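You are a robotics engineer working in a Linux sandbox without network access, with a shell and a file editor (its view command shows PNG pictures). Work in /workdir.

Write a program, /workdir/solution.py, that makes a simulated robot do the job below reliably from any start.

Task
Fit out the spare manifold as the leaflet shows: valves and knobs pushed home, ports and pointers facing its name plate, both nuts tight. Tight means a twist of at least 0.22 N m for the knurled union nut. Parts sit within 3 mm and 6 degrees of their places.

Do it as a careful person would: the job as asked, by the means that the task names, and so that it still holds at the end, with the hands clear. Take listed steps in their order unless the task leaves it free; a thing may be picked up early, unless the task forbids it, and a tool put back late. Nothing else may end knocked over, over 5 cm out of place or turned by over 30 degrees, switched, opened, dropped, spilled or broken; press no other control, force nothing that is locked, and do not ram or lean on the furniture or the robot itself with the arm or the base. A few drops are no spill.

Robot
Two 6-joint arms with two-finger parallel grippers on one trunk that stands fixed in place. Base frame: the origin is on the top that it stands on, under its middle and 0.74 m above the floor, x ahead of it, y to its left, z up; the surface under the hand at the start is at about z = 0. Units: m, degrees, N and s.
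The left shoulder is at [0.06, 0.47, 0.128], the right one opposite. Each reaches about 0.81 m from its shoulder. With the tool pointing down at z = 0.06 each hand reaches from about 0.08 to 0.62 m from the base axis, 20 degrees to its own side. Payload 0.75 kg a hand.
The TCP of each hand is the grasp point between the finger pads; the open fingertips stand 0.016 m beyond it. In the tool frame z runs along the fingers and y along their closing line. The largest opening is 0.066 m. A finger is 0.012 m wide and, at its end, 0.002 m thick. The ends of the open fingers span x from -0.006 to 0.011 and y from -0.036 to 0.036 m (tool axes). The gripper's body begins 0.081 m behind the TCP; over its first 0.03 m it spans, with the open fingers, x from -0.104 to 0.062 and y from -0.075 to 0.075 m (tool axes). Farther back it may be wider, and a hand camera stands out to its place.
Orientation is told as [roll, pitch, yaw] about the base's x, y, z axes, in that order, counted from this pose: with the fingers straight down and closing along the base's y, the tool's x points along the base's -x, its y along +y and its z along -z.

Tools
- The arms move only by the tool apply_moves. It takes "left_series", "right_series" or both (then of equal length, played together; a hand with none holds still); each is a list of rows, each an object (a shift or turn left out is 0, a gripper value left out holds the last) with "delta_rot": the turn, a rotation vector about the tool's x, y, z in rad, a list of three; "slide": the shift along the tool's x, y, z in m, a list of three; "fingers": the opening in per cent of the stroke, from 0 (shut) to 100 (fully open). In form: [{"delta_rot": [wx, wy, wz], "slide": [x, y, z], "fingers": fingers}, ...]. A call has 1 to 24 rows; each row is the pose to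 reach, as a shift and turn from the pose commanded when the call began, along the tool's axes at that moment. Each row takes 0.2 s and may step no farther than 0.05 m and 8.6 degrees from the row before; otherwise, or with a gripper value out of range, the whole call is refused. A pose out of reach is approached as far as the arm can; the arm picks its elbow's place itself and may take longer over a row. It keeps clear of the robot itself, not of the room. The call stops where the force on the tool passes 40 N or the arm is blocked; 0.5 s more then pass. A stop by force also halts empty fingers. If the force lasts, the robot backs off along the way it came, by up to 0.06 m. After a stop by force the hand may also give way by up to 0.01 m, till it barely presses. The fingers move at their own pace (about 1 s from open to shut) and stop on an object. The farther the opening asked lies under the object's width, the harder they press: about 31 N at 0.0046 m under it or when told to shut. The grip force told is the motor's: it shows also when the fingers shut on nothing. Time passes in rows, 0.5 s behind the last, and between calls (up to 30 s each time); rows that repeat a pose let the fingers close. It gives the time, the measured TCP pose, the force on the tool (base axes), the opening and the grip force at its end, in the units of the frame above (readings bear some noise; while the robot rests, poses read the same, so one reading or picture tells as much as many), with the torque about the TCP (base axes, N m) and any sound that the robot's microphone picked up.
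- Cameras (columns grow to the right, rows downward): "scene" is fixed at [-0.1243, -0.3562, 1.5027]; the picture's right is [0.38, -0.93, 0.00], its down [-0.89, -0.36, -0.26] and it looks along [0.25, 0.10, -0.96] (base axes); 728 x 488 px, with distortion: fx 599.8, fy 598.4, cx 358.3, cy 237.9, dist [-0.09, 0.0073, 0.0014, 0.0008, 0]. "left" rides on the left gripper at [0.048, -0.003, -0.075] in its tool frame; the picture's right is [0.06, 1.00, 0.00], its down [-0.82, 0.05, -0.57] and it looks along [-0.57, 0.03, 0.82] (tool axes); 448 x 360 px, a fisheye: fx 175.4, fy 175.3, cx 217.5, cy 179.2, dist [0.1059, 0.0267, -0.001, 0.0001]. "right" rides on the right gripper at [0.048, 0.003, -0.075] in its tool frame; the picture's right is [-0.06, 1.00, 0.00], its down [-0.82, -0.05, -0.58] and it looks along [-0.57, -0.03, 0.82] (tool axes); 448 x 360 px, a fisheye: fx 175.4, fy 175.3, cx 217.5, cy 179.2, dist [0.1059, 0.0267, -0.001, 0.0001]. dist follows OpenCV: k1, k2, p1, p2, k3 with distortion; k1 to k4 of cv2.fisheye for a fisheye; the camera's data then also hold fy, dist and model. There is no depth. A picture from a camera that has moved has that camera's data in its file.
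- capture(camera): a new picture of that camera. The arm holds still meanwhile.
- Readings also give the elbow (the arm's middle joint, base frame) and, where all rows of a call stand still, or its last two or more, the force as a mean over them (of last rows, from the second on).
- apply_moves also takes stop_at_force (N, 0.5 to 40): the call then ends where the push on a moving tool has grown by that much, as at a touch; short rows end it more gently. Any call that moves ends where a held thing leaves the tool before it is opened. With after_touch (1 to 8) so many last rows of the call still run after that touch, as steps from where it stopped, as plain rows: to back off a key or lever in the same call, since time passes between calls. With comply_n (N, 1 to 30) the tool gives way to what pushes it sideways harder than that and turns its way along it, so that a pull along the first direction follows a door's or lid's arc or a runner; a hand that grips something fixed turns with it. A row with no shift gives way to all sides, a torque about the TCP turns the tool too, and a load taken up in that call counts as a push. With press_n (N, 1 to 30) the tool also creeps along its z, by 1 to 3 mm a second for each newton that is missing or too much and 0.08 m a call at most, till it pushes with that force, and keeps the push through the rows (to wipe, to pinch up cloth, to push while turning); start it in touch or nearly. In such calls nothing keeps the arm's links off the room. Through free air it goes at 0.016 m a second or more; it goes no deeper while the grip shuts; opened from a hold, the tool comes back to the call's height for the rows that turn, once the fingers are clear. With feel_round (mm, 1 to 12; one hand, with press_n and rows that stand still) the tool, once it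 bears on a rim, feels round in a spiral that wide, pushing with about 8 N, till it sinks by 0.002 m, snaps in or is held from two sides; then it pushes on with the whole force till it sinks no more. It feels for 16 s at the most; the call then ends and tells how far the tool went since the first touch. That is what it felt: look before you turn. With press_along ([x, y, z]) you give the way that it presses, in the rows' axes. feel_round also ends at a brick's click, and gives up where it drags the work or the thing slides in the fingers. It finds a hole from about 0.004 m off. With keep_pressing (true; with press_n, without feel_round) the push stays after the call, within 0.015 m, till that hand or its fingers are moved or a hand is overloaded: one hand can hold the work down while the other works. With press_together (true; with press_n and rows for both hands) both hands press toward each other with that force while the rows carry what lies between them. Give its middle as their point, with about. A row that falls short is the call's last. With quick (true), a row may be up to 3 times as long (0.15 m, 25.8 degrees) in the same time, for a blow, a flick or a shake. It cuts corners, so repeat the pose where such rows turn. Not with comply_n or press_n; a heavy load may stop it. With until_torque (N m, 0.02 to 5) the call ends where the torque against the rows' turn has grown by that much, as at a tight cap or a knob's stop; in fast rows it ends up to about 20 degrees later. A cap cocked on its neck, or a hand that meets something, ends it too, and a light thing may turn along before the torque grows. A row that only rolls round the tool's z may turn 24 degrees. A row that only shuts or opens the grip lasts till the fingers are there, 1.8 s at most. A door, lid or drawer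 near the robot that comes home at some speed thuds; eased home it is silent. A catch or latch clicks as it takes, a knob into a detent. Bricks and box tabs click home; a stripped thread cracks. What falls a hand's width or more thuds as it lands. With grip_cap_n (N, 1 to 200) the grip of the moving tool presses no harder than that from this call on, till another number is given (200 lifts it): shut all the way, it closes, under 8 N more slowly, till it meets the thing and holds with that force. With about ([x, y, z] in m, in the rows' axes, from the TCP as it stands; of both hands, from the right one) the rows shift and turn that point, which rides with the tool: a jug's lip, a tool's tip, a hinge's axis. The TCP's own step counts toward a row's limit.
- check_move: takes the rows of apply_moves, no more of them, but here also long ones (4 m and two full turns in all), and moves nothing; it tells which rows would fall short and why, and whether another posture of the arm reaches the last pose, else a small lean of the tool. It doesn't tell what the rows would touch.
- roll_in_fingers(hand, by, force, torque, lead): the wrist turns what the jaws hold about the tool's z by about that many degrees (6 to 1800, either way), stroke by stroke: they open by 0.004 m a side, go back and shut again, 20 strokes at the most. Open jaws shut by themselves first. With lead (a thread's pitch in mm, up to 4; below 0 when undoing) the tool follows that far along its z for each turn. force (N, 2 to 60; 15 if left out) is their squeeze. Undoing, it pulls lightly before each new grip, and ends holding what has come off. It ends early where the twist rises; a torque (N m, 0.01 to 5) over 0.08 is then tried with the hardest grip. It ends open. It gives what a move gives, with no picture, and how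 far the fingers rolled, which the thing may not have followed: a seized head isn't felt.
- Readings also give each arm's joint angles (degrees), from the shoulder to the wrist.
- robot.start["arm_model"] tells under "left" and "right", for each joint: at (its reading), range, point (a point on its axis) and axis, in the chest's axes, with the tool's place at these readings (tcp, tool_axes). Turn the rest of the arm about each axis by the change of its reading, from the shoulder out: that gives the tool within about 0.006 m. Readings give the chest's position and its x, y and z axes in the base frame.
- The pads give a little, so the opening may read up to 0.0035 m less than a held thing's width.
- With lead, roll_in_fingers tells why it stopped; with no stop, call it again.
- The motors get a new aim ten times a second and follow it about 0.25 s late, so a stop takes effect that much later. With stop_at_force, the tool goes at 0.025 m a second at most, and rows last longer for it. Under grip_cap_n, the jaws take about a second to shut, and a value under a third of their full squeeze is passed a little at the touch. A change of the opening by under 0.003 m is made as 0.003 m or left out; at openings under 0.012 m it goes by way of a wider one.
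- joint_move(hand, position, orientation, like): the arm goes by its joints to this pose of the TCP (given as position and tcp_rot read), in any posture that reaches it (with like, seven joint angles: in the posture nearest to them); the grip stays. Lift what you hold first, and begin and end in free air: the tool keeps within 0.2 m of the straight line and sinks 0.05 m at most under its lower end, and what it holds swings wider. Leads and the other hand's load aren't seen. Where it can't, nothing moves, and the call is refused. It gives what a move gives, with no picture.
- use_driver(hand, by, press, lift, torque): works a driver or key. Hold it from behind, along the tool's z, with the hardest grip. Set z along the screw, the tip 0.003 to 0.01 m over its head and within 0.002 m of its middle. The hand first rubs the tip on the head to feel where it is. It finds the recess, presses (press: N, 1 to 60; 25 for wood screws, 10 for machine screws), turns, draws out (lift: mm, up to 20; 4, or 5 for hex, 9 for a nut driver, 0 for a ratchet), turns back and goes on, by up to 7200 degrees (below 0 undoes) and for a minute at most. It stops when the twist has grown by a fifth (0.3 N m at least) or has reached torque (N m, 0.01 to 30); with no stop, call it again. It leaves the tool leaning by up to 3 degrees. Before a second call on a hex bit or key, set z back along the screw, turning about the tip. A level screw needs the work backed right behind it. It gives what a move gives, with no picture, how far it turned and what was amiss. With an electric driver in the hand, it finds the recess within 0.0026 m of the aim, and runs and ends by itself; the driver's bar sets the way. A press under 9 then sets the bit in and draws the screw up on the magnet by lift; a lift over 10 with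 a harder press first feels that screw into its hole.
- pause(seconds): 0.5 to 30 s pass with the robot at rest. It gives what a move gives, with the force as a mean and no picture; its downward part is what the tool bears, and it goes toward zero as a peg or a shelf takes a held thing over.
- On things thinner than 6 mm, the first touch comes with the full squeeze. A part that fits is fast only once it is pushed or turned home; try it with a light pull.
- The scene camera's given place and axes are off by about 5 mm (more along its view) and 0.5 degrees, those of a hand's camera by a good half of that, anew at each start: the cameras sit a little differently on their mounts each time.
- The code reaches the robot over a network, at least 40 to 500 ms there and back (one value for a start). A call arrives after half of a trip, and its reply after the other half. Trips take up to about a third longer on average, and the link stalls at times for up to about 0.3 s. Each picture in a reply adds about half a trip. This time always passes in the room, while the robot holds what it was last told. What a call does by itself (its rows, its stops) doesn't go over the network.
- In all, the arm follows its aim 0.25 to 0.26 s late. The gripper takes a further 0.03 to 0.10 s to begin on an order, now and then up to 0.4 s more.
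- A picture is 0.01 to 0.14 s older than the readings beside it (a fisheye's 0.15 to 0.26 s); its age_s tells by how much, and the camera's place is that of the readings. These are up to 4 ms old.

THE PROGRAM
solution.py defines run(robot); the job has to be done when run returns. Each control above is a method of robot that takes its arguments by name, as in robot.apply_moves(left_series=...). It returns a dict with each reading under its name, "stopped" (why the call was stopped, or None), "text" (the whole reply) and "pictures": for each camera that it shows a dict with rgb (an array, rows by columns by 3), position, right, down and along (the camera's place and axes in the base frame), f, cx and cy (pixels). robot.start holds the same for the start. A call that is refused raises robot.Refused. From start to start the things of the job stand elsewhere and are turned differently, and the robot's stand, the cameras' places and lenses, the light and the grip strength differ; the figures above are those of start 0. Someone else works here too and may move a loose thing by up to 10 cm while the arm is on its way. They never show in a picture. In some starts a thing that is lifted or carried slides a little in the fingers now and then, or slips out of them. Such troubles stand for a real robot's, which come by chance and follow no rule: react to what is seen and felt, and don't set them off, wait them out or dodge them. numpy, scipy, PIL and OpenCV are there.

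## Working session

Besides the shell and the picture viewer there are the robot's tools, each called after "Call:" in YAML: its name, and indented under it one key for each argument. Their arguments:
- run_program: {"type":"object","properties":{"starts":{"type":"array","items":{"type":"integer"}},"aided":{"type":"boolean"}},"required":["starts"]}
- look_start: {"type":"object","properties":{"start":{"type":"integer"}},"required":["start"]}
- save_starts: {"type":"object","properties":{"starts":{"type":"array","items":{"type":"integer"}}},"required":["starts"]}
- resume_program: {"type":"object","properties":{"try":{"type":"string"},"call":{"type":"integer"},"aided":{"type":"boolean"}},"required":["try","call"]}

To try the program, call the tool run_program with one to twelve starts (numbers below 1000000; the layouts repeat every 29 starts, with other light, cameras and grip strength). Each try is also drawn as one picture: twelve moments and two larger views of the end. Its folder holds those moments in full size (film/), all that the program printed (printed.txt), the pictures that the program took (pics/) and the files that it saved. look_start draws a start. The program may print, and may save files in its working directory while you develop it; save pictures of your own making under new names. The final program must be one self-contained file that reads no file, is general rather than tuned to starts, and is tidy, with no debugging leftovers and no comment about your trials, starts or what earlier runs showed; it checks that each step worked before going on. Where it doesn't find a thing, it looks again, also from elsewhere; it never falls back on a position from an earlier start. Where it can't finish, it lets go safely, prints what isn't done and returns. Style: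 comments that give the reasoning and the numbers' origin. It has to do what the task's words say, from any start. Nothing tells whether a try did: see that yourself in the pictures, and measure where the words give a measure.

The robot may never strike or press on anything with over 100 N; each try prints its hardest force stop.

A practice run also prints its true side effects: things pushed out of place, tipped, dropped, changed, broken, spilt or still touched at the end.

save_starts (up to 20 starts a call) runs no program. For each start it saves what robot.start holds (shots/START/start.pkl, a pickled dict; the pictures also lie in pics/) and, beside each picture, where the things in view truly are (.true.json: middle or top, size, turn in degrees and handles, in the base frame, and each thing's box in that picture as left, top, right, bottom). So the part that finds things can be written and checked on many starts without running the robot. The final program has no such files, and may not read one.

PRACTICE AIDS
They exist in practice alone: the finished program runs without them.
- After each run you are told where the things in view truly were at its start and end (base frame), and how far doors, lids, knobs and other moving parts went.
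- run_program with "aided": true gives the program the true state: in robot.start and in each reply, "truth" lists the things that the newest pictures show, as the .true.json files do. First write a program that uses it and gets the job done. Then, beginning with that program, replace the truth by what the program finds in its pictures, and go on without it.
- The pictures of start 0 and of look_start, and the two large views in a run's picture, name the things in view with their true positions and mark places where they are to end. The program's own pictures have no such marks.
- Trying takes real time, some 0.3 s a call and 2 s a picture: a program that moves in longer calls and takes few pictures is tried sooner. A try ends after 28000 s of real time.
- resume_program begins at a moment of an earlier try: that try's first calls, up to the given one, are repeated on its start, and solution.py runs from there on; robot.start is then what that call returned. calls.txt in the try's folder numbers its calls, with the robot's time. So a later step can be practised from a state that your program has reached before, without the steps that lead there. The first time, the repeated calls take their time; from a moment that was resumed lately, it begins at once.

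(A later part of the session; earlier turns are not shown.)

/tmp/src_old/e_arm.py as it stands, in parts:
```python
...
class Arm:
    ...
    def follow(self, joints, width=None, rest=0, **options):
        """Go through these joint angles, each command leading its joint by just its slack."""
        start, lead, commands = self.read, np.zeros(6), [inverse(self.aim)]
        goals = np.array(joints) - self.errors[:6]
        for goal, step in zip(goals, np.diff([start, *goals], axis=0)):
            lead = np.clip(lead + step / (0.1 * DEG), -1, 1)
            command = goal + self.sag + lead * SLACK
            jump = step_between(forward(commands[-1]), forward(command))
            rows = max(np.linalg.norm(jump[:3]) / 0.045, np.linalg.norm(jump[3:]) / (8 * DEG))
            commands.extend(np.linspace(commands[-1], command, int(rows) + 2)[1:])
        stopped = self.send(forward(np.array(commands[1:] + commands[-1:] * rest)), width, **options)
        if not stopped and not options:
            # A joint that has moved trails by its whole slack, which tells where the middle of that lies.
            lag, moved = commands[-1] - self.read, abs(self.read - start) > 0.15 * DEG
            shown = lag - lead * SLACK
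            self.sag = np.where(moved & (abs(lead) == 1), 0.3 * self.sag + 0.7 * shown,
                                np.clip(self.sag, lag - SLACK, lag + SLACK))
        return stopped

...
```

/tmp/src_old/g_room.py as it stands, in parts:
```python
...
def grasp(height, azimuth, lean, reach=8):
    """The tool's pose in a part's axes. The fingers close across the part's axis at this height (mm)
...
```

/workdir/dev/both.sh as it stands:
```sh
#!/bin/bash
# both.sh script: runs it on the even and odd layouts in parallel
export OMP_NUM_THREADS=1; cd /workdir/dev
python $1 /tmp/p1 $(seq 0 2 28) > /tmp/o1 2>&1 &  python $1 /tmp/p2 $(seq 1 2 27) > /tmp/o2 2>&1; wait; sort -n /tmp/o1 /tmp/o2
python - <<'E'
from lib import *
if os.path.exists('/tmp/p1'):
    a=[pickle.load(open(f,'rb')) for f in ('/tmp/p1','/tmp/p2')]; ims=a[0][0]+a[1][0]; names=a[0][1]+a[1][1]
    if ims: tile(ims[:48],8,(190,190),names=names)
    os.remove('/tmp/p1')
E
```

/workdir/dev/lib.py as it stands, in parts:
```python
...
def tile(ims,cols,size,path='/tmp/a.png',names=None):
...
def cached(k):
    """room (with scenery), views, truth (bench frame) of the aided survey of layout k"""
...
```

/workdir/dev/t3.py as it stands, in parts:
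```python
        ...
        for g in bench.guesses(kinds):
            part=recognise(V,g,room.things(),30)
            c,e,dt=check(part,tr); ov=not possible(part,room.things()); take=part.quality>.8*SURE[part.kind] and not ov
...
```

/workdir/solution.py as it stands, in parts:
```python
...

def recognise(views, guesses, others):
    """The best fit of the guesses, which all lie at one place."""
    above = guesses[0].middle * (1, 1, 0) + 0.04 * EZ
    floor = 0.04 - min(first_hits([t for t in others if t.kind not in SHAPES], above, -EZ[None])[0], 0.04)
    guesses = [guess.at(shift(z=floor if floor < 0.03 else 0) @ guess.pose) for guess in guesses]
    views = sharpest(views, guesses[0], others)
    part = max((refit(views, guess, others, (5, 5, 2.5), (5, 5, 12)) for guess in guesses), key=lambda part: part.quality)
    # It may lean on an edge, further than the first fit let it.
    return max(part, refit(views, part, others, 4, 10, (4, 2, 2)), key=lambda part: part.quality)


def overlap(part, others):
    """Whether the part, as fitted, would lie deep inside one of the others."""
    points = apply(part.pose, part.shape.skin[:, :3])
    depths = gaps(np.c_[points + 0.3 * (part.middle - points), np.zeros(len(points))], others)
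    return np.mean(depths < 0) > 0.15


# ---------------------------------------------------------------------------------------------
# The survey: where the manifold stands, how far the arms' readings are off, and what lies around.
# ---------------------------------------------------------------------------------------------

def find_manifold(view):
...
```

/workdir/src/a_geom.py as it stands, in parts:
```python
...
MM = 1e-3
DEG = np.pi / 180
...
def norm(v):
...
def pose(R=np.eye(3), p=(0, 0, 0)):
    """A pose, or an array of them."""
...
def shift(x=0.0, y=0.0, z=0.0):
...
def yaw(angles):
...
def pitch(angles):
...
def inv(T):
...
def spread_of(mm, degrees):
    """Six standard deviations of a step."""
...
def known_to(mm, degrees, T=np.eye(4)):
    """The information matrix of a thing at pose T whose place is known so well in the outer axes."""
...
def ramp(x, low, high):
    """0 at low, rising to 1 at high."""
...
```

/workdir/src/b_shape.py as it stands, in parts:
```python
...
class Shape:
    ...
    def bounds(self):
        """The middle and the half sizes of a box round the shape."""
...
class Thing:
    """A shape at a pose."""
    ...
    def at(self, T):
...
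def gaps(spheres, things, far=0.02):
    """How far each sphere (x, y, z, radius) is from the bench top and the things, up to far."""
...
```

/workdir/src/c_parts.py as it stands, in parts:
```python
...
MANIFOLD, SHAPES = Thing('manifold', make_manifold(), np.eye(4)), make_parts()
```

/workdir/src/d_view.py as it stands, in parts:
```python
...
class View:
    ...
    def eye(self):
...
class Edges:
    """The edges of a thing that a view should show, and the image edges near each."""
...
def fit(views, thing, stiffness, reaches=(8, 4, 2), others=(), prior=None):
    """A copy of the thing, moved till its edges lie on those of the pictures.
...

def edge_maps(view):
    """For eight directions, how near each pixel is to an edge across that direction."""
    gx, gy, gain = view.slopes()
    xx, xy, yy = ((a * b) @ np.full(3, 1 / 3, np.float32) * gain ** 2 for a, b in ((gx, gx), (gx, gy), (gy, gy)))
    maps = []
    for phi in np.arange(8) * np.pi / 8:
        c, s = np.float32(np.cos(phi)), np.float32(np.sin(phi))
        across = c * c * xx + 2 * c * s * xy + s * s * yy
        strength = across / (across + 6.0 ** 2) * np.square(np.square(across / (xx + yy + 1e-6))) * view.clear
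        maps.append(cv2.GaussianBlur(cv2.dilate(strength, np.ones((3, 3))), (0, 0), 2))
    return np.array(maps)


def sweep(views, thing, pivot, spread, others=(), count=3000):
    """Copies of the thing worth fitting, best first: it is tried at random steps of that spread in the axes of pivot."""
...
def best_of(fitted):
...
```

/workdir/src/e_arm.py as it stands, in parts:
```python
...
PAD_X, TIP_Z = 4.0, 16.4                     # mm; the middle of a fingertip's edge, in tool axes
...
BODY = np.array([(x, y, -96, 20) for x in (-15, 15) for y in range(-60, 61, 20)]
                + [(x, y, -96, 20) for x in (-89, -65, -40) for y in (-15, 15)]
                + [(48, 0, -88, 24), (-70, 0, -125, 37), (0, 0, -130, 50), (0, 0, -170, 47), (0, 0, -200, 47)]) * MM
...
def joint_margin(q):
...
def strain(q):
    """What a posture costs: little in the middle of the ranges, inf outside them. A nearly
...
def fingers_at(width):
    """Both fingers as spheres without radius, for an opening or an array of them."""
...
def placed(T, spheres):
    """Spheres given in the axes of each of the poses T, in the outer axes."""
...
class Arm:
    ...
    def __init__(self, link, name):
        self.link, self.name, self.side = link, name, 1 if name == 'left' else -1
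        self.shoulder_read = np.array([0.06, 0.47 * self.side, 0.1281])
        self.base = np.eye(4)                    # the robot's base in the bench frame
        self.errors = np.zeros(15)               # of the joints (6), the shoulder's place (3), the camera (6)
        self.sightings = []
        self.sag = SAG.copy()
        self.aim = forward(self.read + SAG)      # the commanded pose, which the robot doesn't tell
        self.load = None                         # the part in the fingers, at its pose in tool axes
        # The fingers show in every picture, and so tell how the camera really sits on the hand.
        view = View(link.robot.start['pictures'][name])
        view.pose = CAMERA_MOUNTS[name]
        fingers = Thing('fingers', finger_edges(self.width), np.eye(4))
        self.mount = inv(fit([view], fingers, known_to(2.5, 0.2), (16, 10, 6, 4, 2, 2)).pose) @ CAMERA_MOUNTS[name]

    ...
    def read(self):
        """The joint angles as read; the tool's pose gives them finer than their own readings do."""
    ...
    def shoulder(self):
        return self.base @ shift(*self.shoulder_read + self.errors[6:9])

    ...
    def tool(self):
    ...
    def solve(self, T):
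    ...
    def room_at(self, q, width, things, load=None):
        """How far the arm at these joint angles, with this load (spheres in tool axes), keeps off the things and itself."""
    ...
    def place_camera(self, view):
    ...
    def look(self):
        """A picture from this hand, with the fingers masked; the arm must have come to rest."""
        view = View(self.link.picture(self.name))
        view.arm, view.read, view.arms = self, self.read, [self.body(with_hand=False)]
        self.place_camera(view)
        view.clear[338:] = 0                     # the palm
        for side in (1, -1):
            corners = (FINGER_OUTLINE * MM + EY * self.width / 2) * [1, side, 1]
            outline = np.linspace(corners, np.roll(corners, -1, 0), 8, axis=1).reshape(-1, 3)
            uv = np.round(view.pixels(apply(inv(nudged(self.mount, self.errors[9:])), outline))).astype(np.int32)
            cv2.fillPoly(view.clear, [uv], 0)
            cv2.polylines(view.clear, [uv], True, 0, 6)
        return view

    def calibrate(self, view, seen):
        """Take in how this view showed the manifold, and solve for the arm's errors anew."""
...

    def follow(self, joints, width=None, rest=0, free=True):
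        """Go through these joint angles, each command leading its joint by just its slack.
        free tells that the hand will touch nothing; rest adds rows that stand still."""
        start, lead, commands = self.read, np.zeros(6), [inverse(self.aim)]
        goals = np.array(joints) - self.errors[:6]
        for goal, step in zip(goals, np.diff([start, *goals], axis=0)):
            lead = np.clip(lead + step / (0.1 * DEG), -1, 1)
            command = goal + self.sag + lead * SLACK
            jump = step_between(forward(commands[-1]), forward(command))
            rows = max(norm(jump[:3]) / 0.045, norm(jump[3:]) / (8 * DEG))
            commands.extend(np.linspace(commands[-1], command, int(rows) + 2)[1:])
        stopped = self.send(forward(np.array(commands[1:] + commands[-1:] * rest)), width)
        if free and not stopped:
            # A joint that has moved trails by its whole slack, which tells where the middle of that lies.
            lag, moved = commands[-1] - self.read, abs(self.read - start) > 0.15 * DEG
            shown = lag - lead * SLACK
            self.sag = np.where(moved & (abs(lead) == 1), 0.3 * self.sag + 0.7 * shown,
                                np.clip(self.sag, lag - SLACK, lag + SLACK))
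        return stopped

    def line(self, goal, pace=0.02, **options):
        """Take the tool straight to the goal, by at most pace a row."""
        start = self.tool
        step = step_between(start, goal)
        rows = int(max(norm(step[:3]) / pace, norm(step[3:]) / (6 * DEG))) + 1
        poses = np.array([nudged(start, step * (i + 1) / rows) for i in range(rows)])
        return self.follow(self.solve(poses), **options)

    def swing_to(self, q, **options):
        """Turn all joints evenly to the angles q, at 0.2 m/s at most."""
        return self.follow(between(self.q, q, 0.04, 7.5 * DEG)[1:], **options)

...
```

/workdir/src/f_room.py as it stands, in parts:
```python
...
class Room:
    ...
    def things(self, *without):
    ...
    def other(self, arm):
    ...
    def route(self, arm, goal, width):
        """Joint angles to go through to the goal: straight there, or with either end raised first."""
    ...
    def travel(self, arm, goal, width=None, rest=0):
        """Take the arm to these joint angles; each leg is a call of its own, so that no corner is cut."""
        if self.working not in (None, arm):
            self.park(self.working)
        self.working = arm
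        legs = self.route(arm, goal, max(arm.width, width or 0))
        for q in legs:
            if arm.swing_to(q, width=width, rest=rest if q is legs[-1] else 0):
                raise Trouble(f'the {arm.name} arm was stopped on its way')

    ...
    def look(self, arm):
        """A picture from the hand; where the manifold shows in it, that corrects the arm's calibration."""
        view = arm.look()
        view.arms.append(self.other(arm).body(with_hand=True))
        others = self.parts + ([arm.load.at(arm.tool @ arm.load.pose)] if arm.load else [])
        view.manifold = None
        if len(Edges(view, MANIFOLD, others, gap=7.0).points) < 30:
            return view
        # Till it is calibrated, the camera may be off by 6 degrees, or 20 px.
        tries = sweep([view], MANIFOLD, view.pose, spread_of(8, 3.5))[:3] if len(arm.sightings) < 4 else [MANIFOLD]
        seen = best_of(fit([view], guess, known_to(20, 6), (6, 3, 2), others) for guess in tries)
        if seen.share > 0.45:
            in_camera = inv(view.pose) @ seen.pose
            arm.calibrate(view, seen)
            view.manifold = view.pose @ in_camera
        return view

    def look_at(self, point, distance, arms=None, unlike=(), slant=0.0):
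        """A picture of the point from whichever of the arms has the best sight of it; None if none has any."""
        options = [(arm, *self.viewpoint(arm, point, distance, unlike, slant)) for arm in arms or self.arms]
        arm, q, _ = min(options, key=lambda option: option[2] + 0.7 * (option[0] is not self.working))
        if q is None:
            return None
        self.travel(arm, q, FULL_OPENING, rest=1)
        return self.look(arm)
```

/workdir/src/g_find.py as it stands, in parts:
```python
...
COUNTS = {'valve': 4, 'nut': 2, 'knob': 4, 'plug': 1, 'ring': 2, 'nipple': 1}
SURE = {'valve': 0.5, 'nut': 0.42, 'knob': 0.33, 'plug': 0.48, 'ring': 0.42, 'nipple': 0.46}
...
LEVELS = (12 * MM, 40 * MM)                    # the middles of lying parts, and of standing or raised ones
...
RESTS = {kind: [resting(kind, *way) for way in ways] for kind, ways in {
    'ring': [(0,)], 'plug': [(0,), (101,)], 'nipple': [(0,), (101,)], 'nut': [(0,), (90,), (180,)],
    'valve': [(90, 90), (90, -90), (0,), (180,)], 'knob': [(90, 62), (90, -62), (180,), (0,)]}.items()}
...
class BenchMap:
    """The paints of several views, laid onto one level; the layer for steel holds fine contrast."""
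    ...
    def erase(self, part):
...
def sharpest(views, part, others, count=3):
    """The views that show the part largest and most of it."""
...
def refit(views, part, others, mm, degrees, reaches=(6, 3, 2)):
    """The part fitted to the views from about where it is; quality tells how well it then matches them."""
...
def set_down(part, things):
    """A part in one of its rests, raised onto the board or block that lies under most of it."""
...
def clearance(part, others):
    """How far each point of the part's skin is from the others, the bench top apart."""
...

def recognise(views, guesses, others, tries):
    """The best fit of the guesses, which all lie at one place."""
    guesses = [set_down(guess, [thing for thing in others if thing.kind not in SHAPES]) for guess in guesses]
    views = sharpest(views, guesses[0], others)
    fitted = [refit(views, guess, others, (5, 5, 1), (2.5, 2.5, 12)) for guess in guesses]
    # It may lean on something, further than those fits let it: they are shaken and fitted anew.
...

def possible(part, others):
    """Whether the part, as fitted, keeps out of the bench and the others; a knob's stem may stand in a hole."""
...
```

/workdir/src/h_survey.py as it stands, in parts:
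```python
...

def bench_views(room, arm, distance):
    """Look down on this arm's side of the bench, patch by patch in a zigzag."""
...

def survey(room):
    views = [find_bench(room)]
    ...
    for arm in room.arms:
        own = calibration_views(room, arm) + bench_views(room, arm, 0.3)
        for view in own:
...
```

View /tmp/a.png

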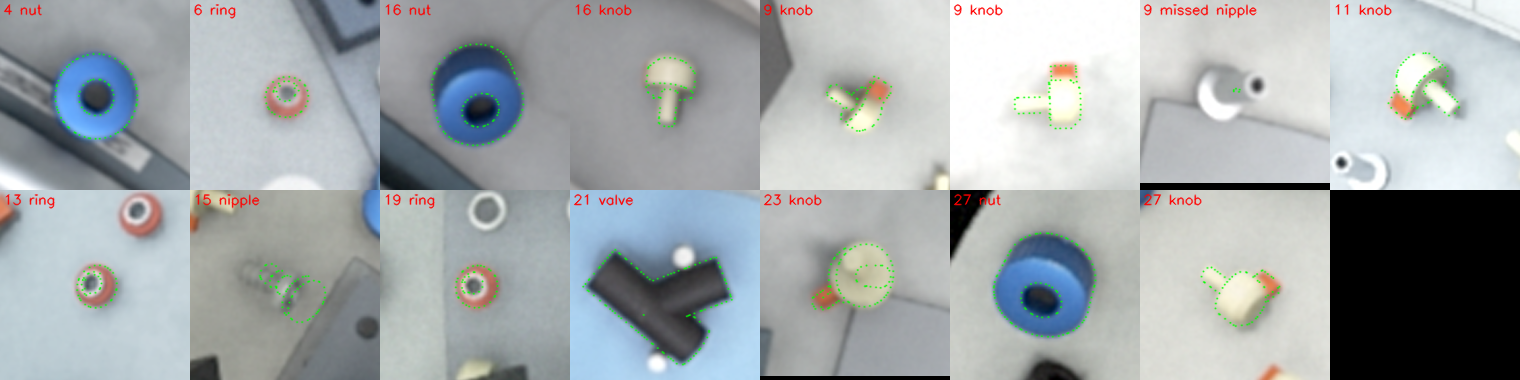

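```bash
cd /workdir && python - <<'EOF'
s=open('src/g_find.py').read()
a=s.index("def recognise("); b=s.index("def possible(")
s=s[:a]+'''def recognise(views, guesses, others):
    """The best fit of the guesses, which all lie at one place."""
    guesses = [set_down(guess, [thing for thing in others if thing.kind not in SHAPES]) for guess in guesses]
    views = sharpest(views, guesses[0], others)
    fitted = [refit(views, guess, others, (5, 5, 1), (2.5, 2.5, 12)) for guess in guesses]

    def best():
        return max(fitted, key=lambda part: part.quality * possible(part, others))

    # Next to something it may lean, further than those fits let it.
    if clearance(best(), others).min() < 4 * MM:
        fitted.append(refit(views, best(), others, 4, 10))
    for guess in guesses + [None] * 2:
        if not views or not 0.3 < best().quality / SURE[best().kind] < 1.15:
            break
        guess = guess or best()
        tries = sweep(views, guess, shift(*guess.middle), spread_of((7, 7, 3), 16), others, 2000)
        fitted += [refit(views, part, others, 4, 10, (4, 3, 2)) for part in tries[:3]]
    return best()


'''+s[b:]
open('src/g_find.py','w').write(s)
s=open('src/d_view.py').read()
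s=s.replace("def edge_maps(view):","@functools.lru_cache(maxsize=3)\ndef edge_maps(view):")
open('src/d_view.py','w').write(s)
EOF
sed -i 's/room.things(),30)/room.things())/' dev/t3.py; dev/both.sh t3.py
```

```text
0  / | 0.8 7.0
1  / | 0.7 7.3
2  / | 0.6 6.9
3  / | 0.7 6.7
4  / nu70/71[5mm -2d] NI-23/100 | 0.6 8.1
5  / | 0.7 8.9
6  / ri66/63 NI-21/100 | 0.6 10.3
7  / | 0.6 9.9
8  / KN-25/27 KN-0/0 KN-8/8 kn-32/48[14mm 90d] / | 9.2 3.0
9  / kn48/69 kn46/68 kn52/60 ri72/65[3mm 12d] NI-31/100 NI38/100 | 0.7 10.4
10  / | 0.6 8.5
11  / kn51/60 ri78/64[1mm 10d] NI-14/100 NI-26/100 | 0.7 9.1
12  / | 0.7 7.3
13  / ri63/65 | 0.7 8.6
14  / | 0.6 7.2
15  / | 0.7 7.5
16  / nu65/56 | 0.6 9.8
17  / | 0.7 8.2
18  / NI-20/99 NI-18/100 NI-29/100 | 0.7 10.6
19  / ri68/71[2mm 9d] ri71/58 NI-31/100 | 0.7 9.7
20  / | 0.7 7.5
21  / va62/80 | 0.7 8.5
22  / VA~14/5 VA-27/0 VA-26/18 VA-33/64 NI40/99 / | 10.3 2.6
23  / ri71/64[1mm 11d] NI-22/96 | 0.7 11.3
24  / | 0.7 8.2
25  / ri76/66[1mm 14d] NI-25/99 | 0.7 8.9
26  / | 0.7 7.7
27  / nu69/56 kn55/66[5mm 1d] kn46/62 ri71/64[2mm 12d] | 0.7 12.4
28  / | 0.7 8.4
```

```bash
cd /workdir
grep -n "press_n" -B2 -A3 dev/x4.py dev/x5.py dev/x6.py | cut -c1-260 | head -50; grep -h -i "press\|snap" runs/009_start0/printed.txt runs/010_start0/printed.txt | cut -c1-420 | head; cat dev/x8.py | cut -c1-260
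```

```text
dev/x4.py-24-        g = goal.copy(); g[2, 3] = T[2, 3]; a.line(g @ inv(H), rest=2); tell(a, 'turned'); shot(a.look(), [(S, a.tool @ H)], 'turned')
dev/x4.py-25-        for n in (6, 10, 14, 18, 22):
dev/x4.py:26:            a.send([a.aim] * 8, press_n=n); tell(a, 'press %d' % n); print('    part', (a.tool @ H)[:3, 3] * 1e3)
dev/x4.py-27-            if link.readings.get('heard'): break
dev/x4.py-28-        a.send([a.aim @ shift(z=-.02)]); tell(a, 'eased'); a.aim = forward(a.read + a.sag)
dev/x4.py-29-        a.grip(.045); tell(a, 'open'); a.line(shift(z=.03) @ a.tool, rest=2); tell(a, 'up'); v = a.look()
press 6 t 232.0 p [  4.24 -30.62 170.44] F [-2.7 -1.8 13.2] Tz 0.01 w 27.6 g 31.7 stops so far: 1, the hardest at 41 N
press 10 t 234.2 p [  4.35 -30.52 170.15] F [-2.1 -1.1 14.7] Tz 0.01 w 27.6 g 31.1 stops so far: 1, the hardest at 41 N
press 14 t 236.4 p [  4.25 -30.36 165.06] F [ 0.3  1.  22.4] Tz 0.0 w 27.6 g 30.8 heard: snap stops so far: 1, the hardest at 41 N
def run(robot):
    link, arms, X = restore(robot, '013_start0'); a = arms['left']; S = SHAPES['nut']
    try:
        a.aim = forward(a.read + a.sag)
        tell(a, 'start %.1f' % (a.q[5] / DEG))
        a.grip(0, grip_cap_n=200); tell(a, 'grip')
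        st = a.send([a.aim @ turn(EZ, i * 15 * DEG) for i in range(1, 11)], until_torque=.3); tell(a, '  turn %.1f' % (a.q[5] / DEG))
        for j in range(40):
            st = a.send([a.aim @ turn(EZ, 4 * DEG)]); r = link.readings
            print('%.1f cmd %.1f' % (a.q[5] / DEG, inverse(a.aim)[5] / DEG + a.errors[5] / DEG), a.tool[:3, 3] * 1e3, a.reading('ft_torque'), a.reading('contact_force'), a.reading('finger_force'), a.width, r.get('heard'), st)
            if st or r.get('heard'): break
    finally:
        store(arms, X)
```

```bash
cd /workdir && python - <<'EOF'
# ---- arm: local correction, settle, options for follow
s=open('src/e_arm.py').read()
s=s.replace("""        self.sightings = []
""","""        self.sightings = []
        self.local = np.eye(4)                   # what the newest picture adds to them, for this posture
""")
s=s.replace("return self.base @ shift(*self.shoulder_read + self.errors[6:9])","return self.local @ self.base @ shift(*self.shoulder_read + self.errors[6:9])")
s=s.replace("""        self.place_camera(view)
        view.clear[338:] = 0 ""","""        self.local = np.eye(4)
        self.place_camera(view)
        view.clear[338:] = 0 """)
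s=s.replace("def follow(self, joints, width=None, rest=0, free=True):","def follow(self, joints, width=None, rest=0, free=True, **options):")
s=s.replace("commands[-1:] * rest)), width)","commands[-1:] * rest)), width, **options)")
s=s.replace('''    def line(self, goal, pace=0.02, **options):
        """Take the tool straight to the goal, by at most pace a row."""''','''    def line(self, goal, pace=0.02, turn=6 * DEG, **options):
        """Take the tool straight to the goal, by at most that shift and turn a row."""''')
s=s.replace("norm(step[3:]) / (6 * DEG))) + 1","norm(step[3:]) / turn)) + 1")
s=s.replace('''    def swing_to(self''','''    def miss(self, goal):
        return norm(self.tool[:3, 3] - goal[:3, 3])

    def settle(self, goal, within, tries, **options):
        """Go to the goal, and again till the tool is that near; each call leaves it some 0.7 mm off by chance."""
        for _ in range(tries):
            if self.line(goal, **options) or self.miss(goal) < within:
                break

    def swing_to(self''')
open('src/e_arm.py','w').write(s)

s=open('src/f_room.py').read()
a=s.index("        view.manifold = None"); b=s.index("    def look_at(")
s=s[:a]+'''        if len(Edges(view, MANIFOLD, others, gap=7.0).points) < 30:
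            return view
        # Till it is calibrated, the camera may be off by 6 degrees, or 20 px.
        tries = sweep([view], MANIFOLD, view.pose, spread_of(8, 3.5))[:3] if len(arm.sightings) < 4 else [MANIFOLD]
        seen = best_of(fit([view], guess, known_to(20, 6), (6, 3, 2), others) for guess in tries)
        if seen.share > 0.45:
            arm.calibrate(view, seen)
            arm.local = inv(fit([view], MANIFOLD, known_to(0.8, 0.25, inv(view.pose)), (3, 2), others).pose)
            view.pose = arm.local @ view.pose
        return view

'''+s[b:]
s=s.replace("""        legs = self.route(arm, goal, max(arm.width, width or 0))
""","""        width = None if arm.load else width
        legs = self.route(arm, goal, max(arm.width, width or 0))
""")
open('src/f_room.py','w').write(s)

s=open('src/h_survey.py').read()
a=s.index("def bench_views("); b=s.index("def survey(")
s=s[:a]+'''def bench_views(room, arm, distance, xs, ys, slant=0.0):
    """Look down on this arm's side of the bench, patch by patch in a zigzag."""
    views = []
    for column, y in enumerate(np.array(ys) * arm.side):
        for x in xs[::(-1) ** column]:
            point = np.array([x, y, 0])
            ways = [norm(point - a.shoulder[:3, 3]) for a in (arm, room.other(arm))]
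            tall = [thing for thing in room.fixed if thing.kind in ('mast', 'arm', 'leaflet')]
            if (y or ways[0] <= ways[1]) and gaps(np.r_[x, y, 0.015, 0], tall) > 0:
                views.append(room.look_at(point, distance, [arm], slant=slant))
    return [view for view in views if view]


'''+s[b:]
s=s.replace("bench_views(room, arm, 0.3)","bench_views(room, arm, 0.3, (-0.19, 0, 0.17), (0, 0.22, 0.44))")
s+='''

def missing(room, kinds=COUNTS):
    """Those of the kinds of which not all parts are known."""
    known = [part.kind for part in room.parts + [arm.load for arm in room.arms if arm.load]]
    return [kind for kind in kinds if known.count(kind) < COUNTS[kind]]


def close_views(room, point, distance, count):
    views = []
    for slant in (10, 30, 30)[:count]:
        view = room.look_at(point, distance, unlike=views, slant=slant * DEG)
        views += [view] if view else []
    return views


def search(room, views, low=(-0.32, -0.6), high=(0.38, 0.62)):
    """Find the missing parts in that area of these views; a doubtful place is looked at more closely."""
    maps = {}

    def accept(part, least):
        if sureness(part) > least and missing(room, [part.kind]) and possible(part, room.things()):
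            room.parts.append(part)
            for bench in maps.values():
                bench.erase(part)
            return True
        return False

    for kinds in (['valve'], ['nut'], ['knob'], ['plug', 'ring'], ['nipple']):
        doubtful = []
        for n, level in enumerate(LEVELS):
            if not missing(room, kinds):
                break
            if level not in maps:
                maps[level] = BenchMap(views, low, high, level, room.things())
            for guesses in maps[level].guesses(missing(room, kinds)):
                part = recognise(views, guesses, room.things())
                if not accept(part, 1):
                    doubtful.append((part, guesses))
                if not missing(room, kinds) or len(doubtful) >= 5 * (n + 1):
                    break
        for part, guesses in sorted(doubtful, key=lambda pair: -sureness(pair[0]))[:4]:
            if missing(room, kinds) and sureness(part) > 0.4 and possible(part, room.things()):
                close = close_views(room, part.middle, 0.19, 2)
                accept(recognise(close, guesses, room.things(), part), 0.85)


def search_near(room, point):
    """Look for missing parts round this place; one that someone has moved is within 0.1 m."""
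    point = point * (1, 1, 0)
    search(room, close_views(room, point, 0.25, 3), point[:2] - 0.17, point[:2] + 0.17)


def search_again(room, attempt):
    """Go over the whole bench anew, each time from other places and at another slant."""
    dx, dy = ((0, 0.1), (0.06, 0), (-0.03, 0.05))[attempt % 3]
    xs, ys = np.array([-0.24, -0.09, 0.09, 0.24]) + dx, np.array([0, 0.18, 0.36]) + dy
    arms = sorted(room.arms, key=lambda arm: arm is not room.working)
    search(room, [view for arm in arms for view in bench_views(room, arm, 0.25, xs, ys, attempt % 3 * 12 * DEG)])
'''
open('src/h_survey.py','w').write(s)

s=open('src/g_find.py').read()
a=s.index("def recognise("); b=s.index("def possible(")
s=s[:a]+'''def sureness(part):
    """1 for a fit that is just good enough to be trusted."""
    return part.quality / SURE[part.kind]


def shaken(views, guess, others):
    """Fits that begin well away from the guess."""
    tries = sweep(views, guess, shift(*guess.middle), spread_of((7, 7, 3), 16), others, 2000) if views else []
    return [refit(views, part, others, 4, 10, (4, 3, 2)) for part in tries[:3]]


def recognise(views, guesses, others, earlier=None):
    """The best fit of the guesses, which all lie at one place, and of an earlier fit."""
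    guesses = [set_down(guess, [thing for thing in others if thing.kind not in SHAPES]) for guess in guesses]
    guesses += [earlier] if earlier else []
    views = sharpest(views, guesses[0], others)
    fitted = [refit(views, guess, others, (5, 5, 1), (2.5, 2.5, 12)) for guess in guesses]

    def best():
        return max(fitted, key=lambda part: sureness(part) * possible(part, others))

    # Next to something it may lean, further than those fits let it.
    if clearance(best(), others).min() < 4 * MM:
        fitted.append(refit(views, best(), others, 4, 10))
    for guess in [None, *guesses, None]:
        if 0.3 < sureness(best()) < 1.05:
            fitted += shaken(views, guess or best(), others)
    return best()


'''+s[b:]
open('src/g_find.py','w').write(s)
EOF
cat > src/i_plan.py <<'EOF'
# ---------------------------------------------------------------------------------------------
# Planning: which hand takes a part, by which grasp, and where it sets it down.
# ---------------------------------------------------------------------------------------------

BACK, LIFT = 0.055, 0.05                       # the hand comes and goes along its z; a part is lifted straight up
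NARROW, WIDE = 8 * MM, 16 * MM                 # how much wider than the part the fingers open
# The round bands by which a part can be held, in mm: place on its axis, width, how far the
# fingertips reach past the axis; and a cost for those that hold it less well.
BANDS = {'ring': [(0, 26, 4, 0), (0, 26, 2.5, 0.8)], 'nut': [(15, 40, 8, 0)],
         'plug': [(25, 13.9, 8, 0), (25, 13.9, 4.5, 0.6)], 'nipple': [(25, 13.4, 8, 0), (25, 13.4, 4.5, 0.6)],
         'valve': [(14, 30, 8, 0), (70, 30, 7, 0.8)], 'knob': [(7, 28.8, 5.5, 0), (-12, 9.5, 4.5, 1.5)]}
GRASP = np.dtype([('pose', float, (4, 4)), ('height', float), ('width', float), ('cost', float)])
TURNS = np.arange(-165, 181, 15) * DEG


def grasp_table(poses, height, width, cost=0.0):
    """Grasps as records: the tool's pose in the part's axes, the band's place and width, and the cost."""
    table = np.zeros(len(poses), GRASP)
    table['pose'], table['height'], table['width'], table['cost'] = poses, height, width, cost
    return table


@functools.cache
def grasps_of(kind):
    """The fingers close across a band, from any side and at any lean to its axis, wherever they clear the part itself."""
    side, lean = (a.ravel() for a in np.meshgrid(TURNS, TURNS))
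    part, tables = [Thing(kind, SHAPES[kind], shift(z=1))], []
    for height, width, reach, cost in BANDS[kind]:
        poses = shift(z=height * MM) @ yaw(side) @ pitch(np.pi + lean) @ shift(-PAD_X * MM, 0, (reach - TIP_Z) * MM)
        # A lean above 0 puts the camera on the side of the part's foot, where it sees less of the seat.
        table = grasp_table(poses, height * MM, width * MM, cost + 0.3 * ramp(abs(lean), 0, np.pi / 2) * (1 + (lean > 0)))
        for wider, back, least in ((0, 0, -0.3), (NARROW, 0, 2), (NARROW, 12, 2), (NARROW, 24, 2)):
            hand = np.vstack([fingers_at(width * MM + wider), BODY])
            table = table[gaps(placed(shift(z=1) @ table['pose'] @ shift(z=-back * MM), hand), part).min(1) > least * MM]
        tables.append(table)
    return np.concatenate(tables)


def hold_costs(arm, poses, grasps, things, lift=LIFT):
    """What it costs to hold a part at each of the poses (rows) by each of the grasps (columns); inf where it can't be."""
    tools = (poses[:, None] @ grasps['pose']).reshape(-1, 4, 4)
    widths = np.tile(grasps['width'], len(poses)) + NARROW
    cost = np.full(len(tools), np.inf)
    downward = np.flatnonzero(tools[:, 2, 2] < 0.05)
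    for some in np.array_split(downward, len(downward) // 400 + 1):
        q = arm.solve(tools[some])
        some, q = some[joint_margin(q) > 0], q[joint_margin(q) > 0]
        some = some[arm.room_at(q, widths[some], things) > 0.3 * MM]
        # The way in along the tool's z, and the way up.
        way = np.concatenate([tools[some, None] @ shift(z=-BACK * np.array([0.07, 0.25, 0.6, 1])),
                              shift(z=lift * np.array([0.4, 1])) @ tools[some, None]], 1)
        q = arm.solve(way)
        spare = arm.room_at(q, widths[some, None], things).min(1)
        smooth = np.ptp(q, axis=1).max(1) < 40 * DEG
        total = strain(q).max(1) + 4 * ramp(spare, 9 * MM, 0) ** 2 + 0.6 * ramp(tools[some, 2, 2], -1, 0)
        cost[some] = np.where(smooth & (spare > 0.3 * MM), total, np.inf)
    return cost.reshape(len(poses), len(grasps))


def picks(room, arm, part, obstacles=(), count=80):
    """The best grasps by which this arm can take the part, with that added to their cost."""
    grasps = grasps_of(part.kind).copy()
    grasps['cost'] += hold_costs(arm, part.pose[None], grasps, room.things(part) + list(obstacles))[0]
    grasps = grasps[np.argsort(grasps['cost'])[:count]]
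    return grasps[np.isfinite(grasps['cost'])]


class Goals:
    """Poses at which a part may be let go, each with a cost; above them by entry, it can first touch something."""

    def __init__(self, poses, costs, entry):
        self.poses, self.costs, self.entry = poses, costs, entry

    def rate(self, arm, grasps, things):
        return hold_costs(arm, self.poses, grasps, things, self.entry + 0.015) + self.costs[:, None] + grasps['cost']


class Plan:
    def __init__(self, cost=np.inf, arm=None, grasp=None, goals=None):
        self.cost, self.arm, self.grasp, self.goals = cost, arm, grasp, goals


def cheapest(plans):
    return min(plans, key=lambda plan: plan.cost, default=Plan())


def direct_plan(room, part, goals):
    """The best way to take the part to one of the goals in one grasp."""
    plans = []
    for arm in room.arms:
        grasps = picks(room, arm, part)
        costs = goals.rate(arm, grasps, room.things(part)).min(0, initial=np.inf)
        if len(costs):
            plans.append(Plan(costs.min() + 0.3 * (arm is not room.working), arm, grasps[costs.argmin()], goals))
    return cheapest(plans)


def free_places(room, kind, things, count=240):
    """Places on the bare bench where a part can be put down for a while, chosen at random."""
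    ways = [(rest, cost) for rest, cost in zip(RESTS[kind], STEADY[kind]) if cost is not None]
    spots = room.random.uniform((-0.25, -0.42), (0.2, 0.42), (6 * count, 2)) * room.random.choice([0.4, 1], (6 * count, 1)) ** (0, 1)
    radius = norm(SHAPES[kind].bounds[1]) + 8 * MM
    free = gaps(np.c_[spots, np.full((len(spots), 2), (1.01, radius))], [t.at(shift(z=1) @ t.pose) for t in things]) > 0
    spots = spots[free][:count]
    rests, costs = (np.array(column)[room.random.integers(len(ways), size=len(spots))] for column in [list(zip(*ways))[0]] * 2)
    return spots
EOF
```

```text
(no output)
```

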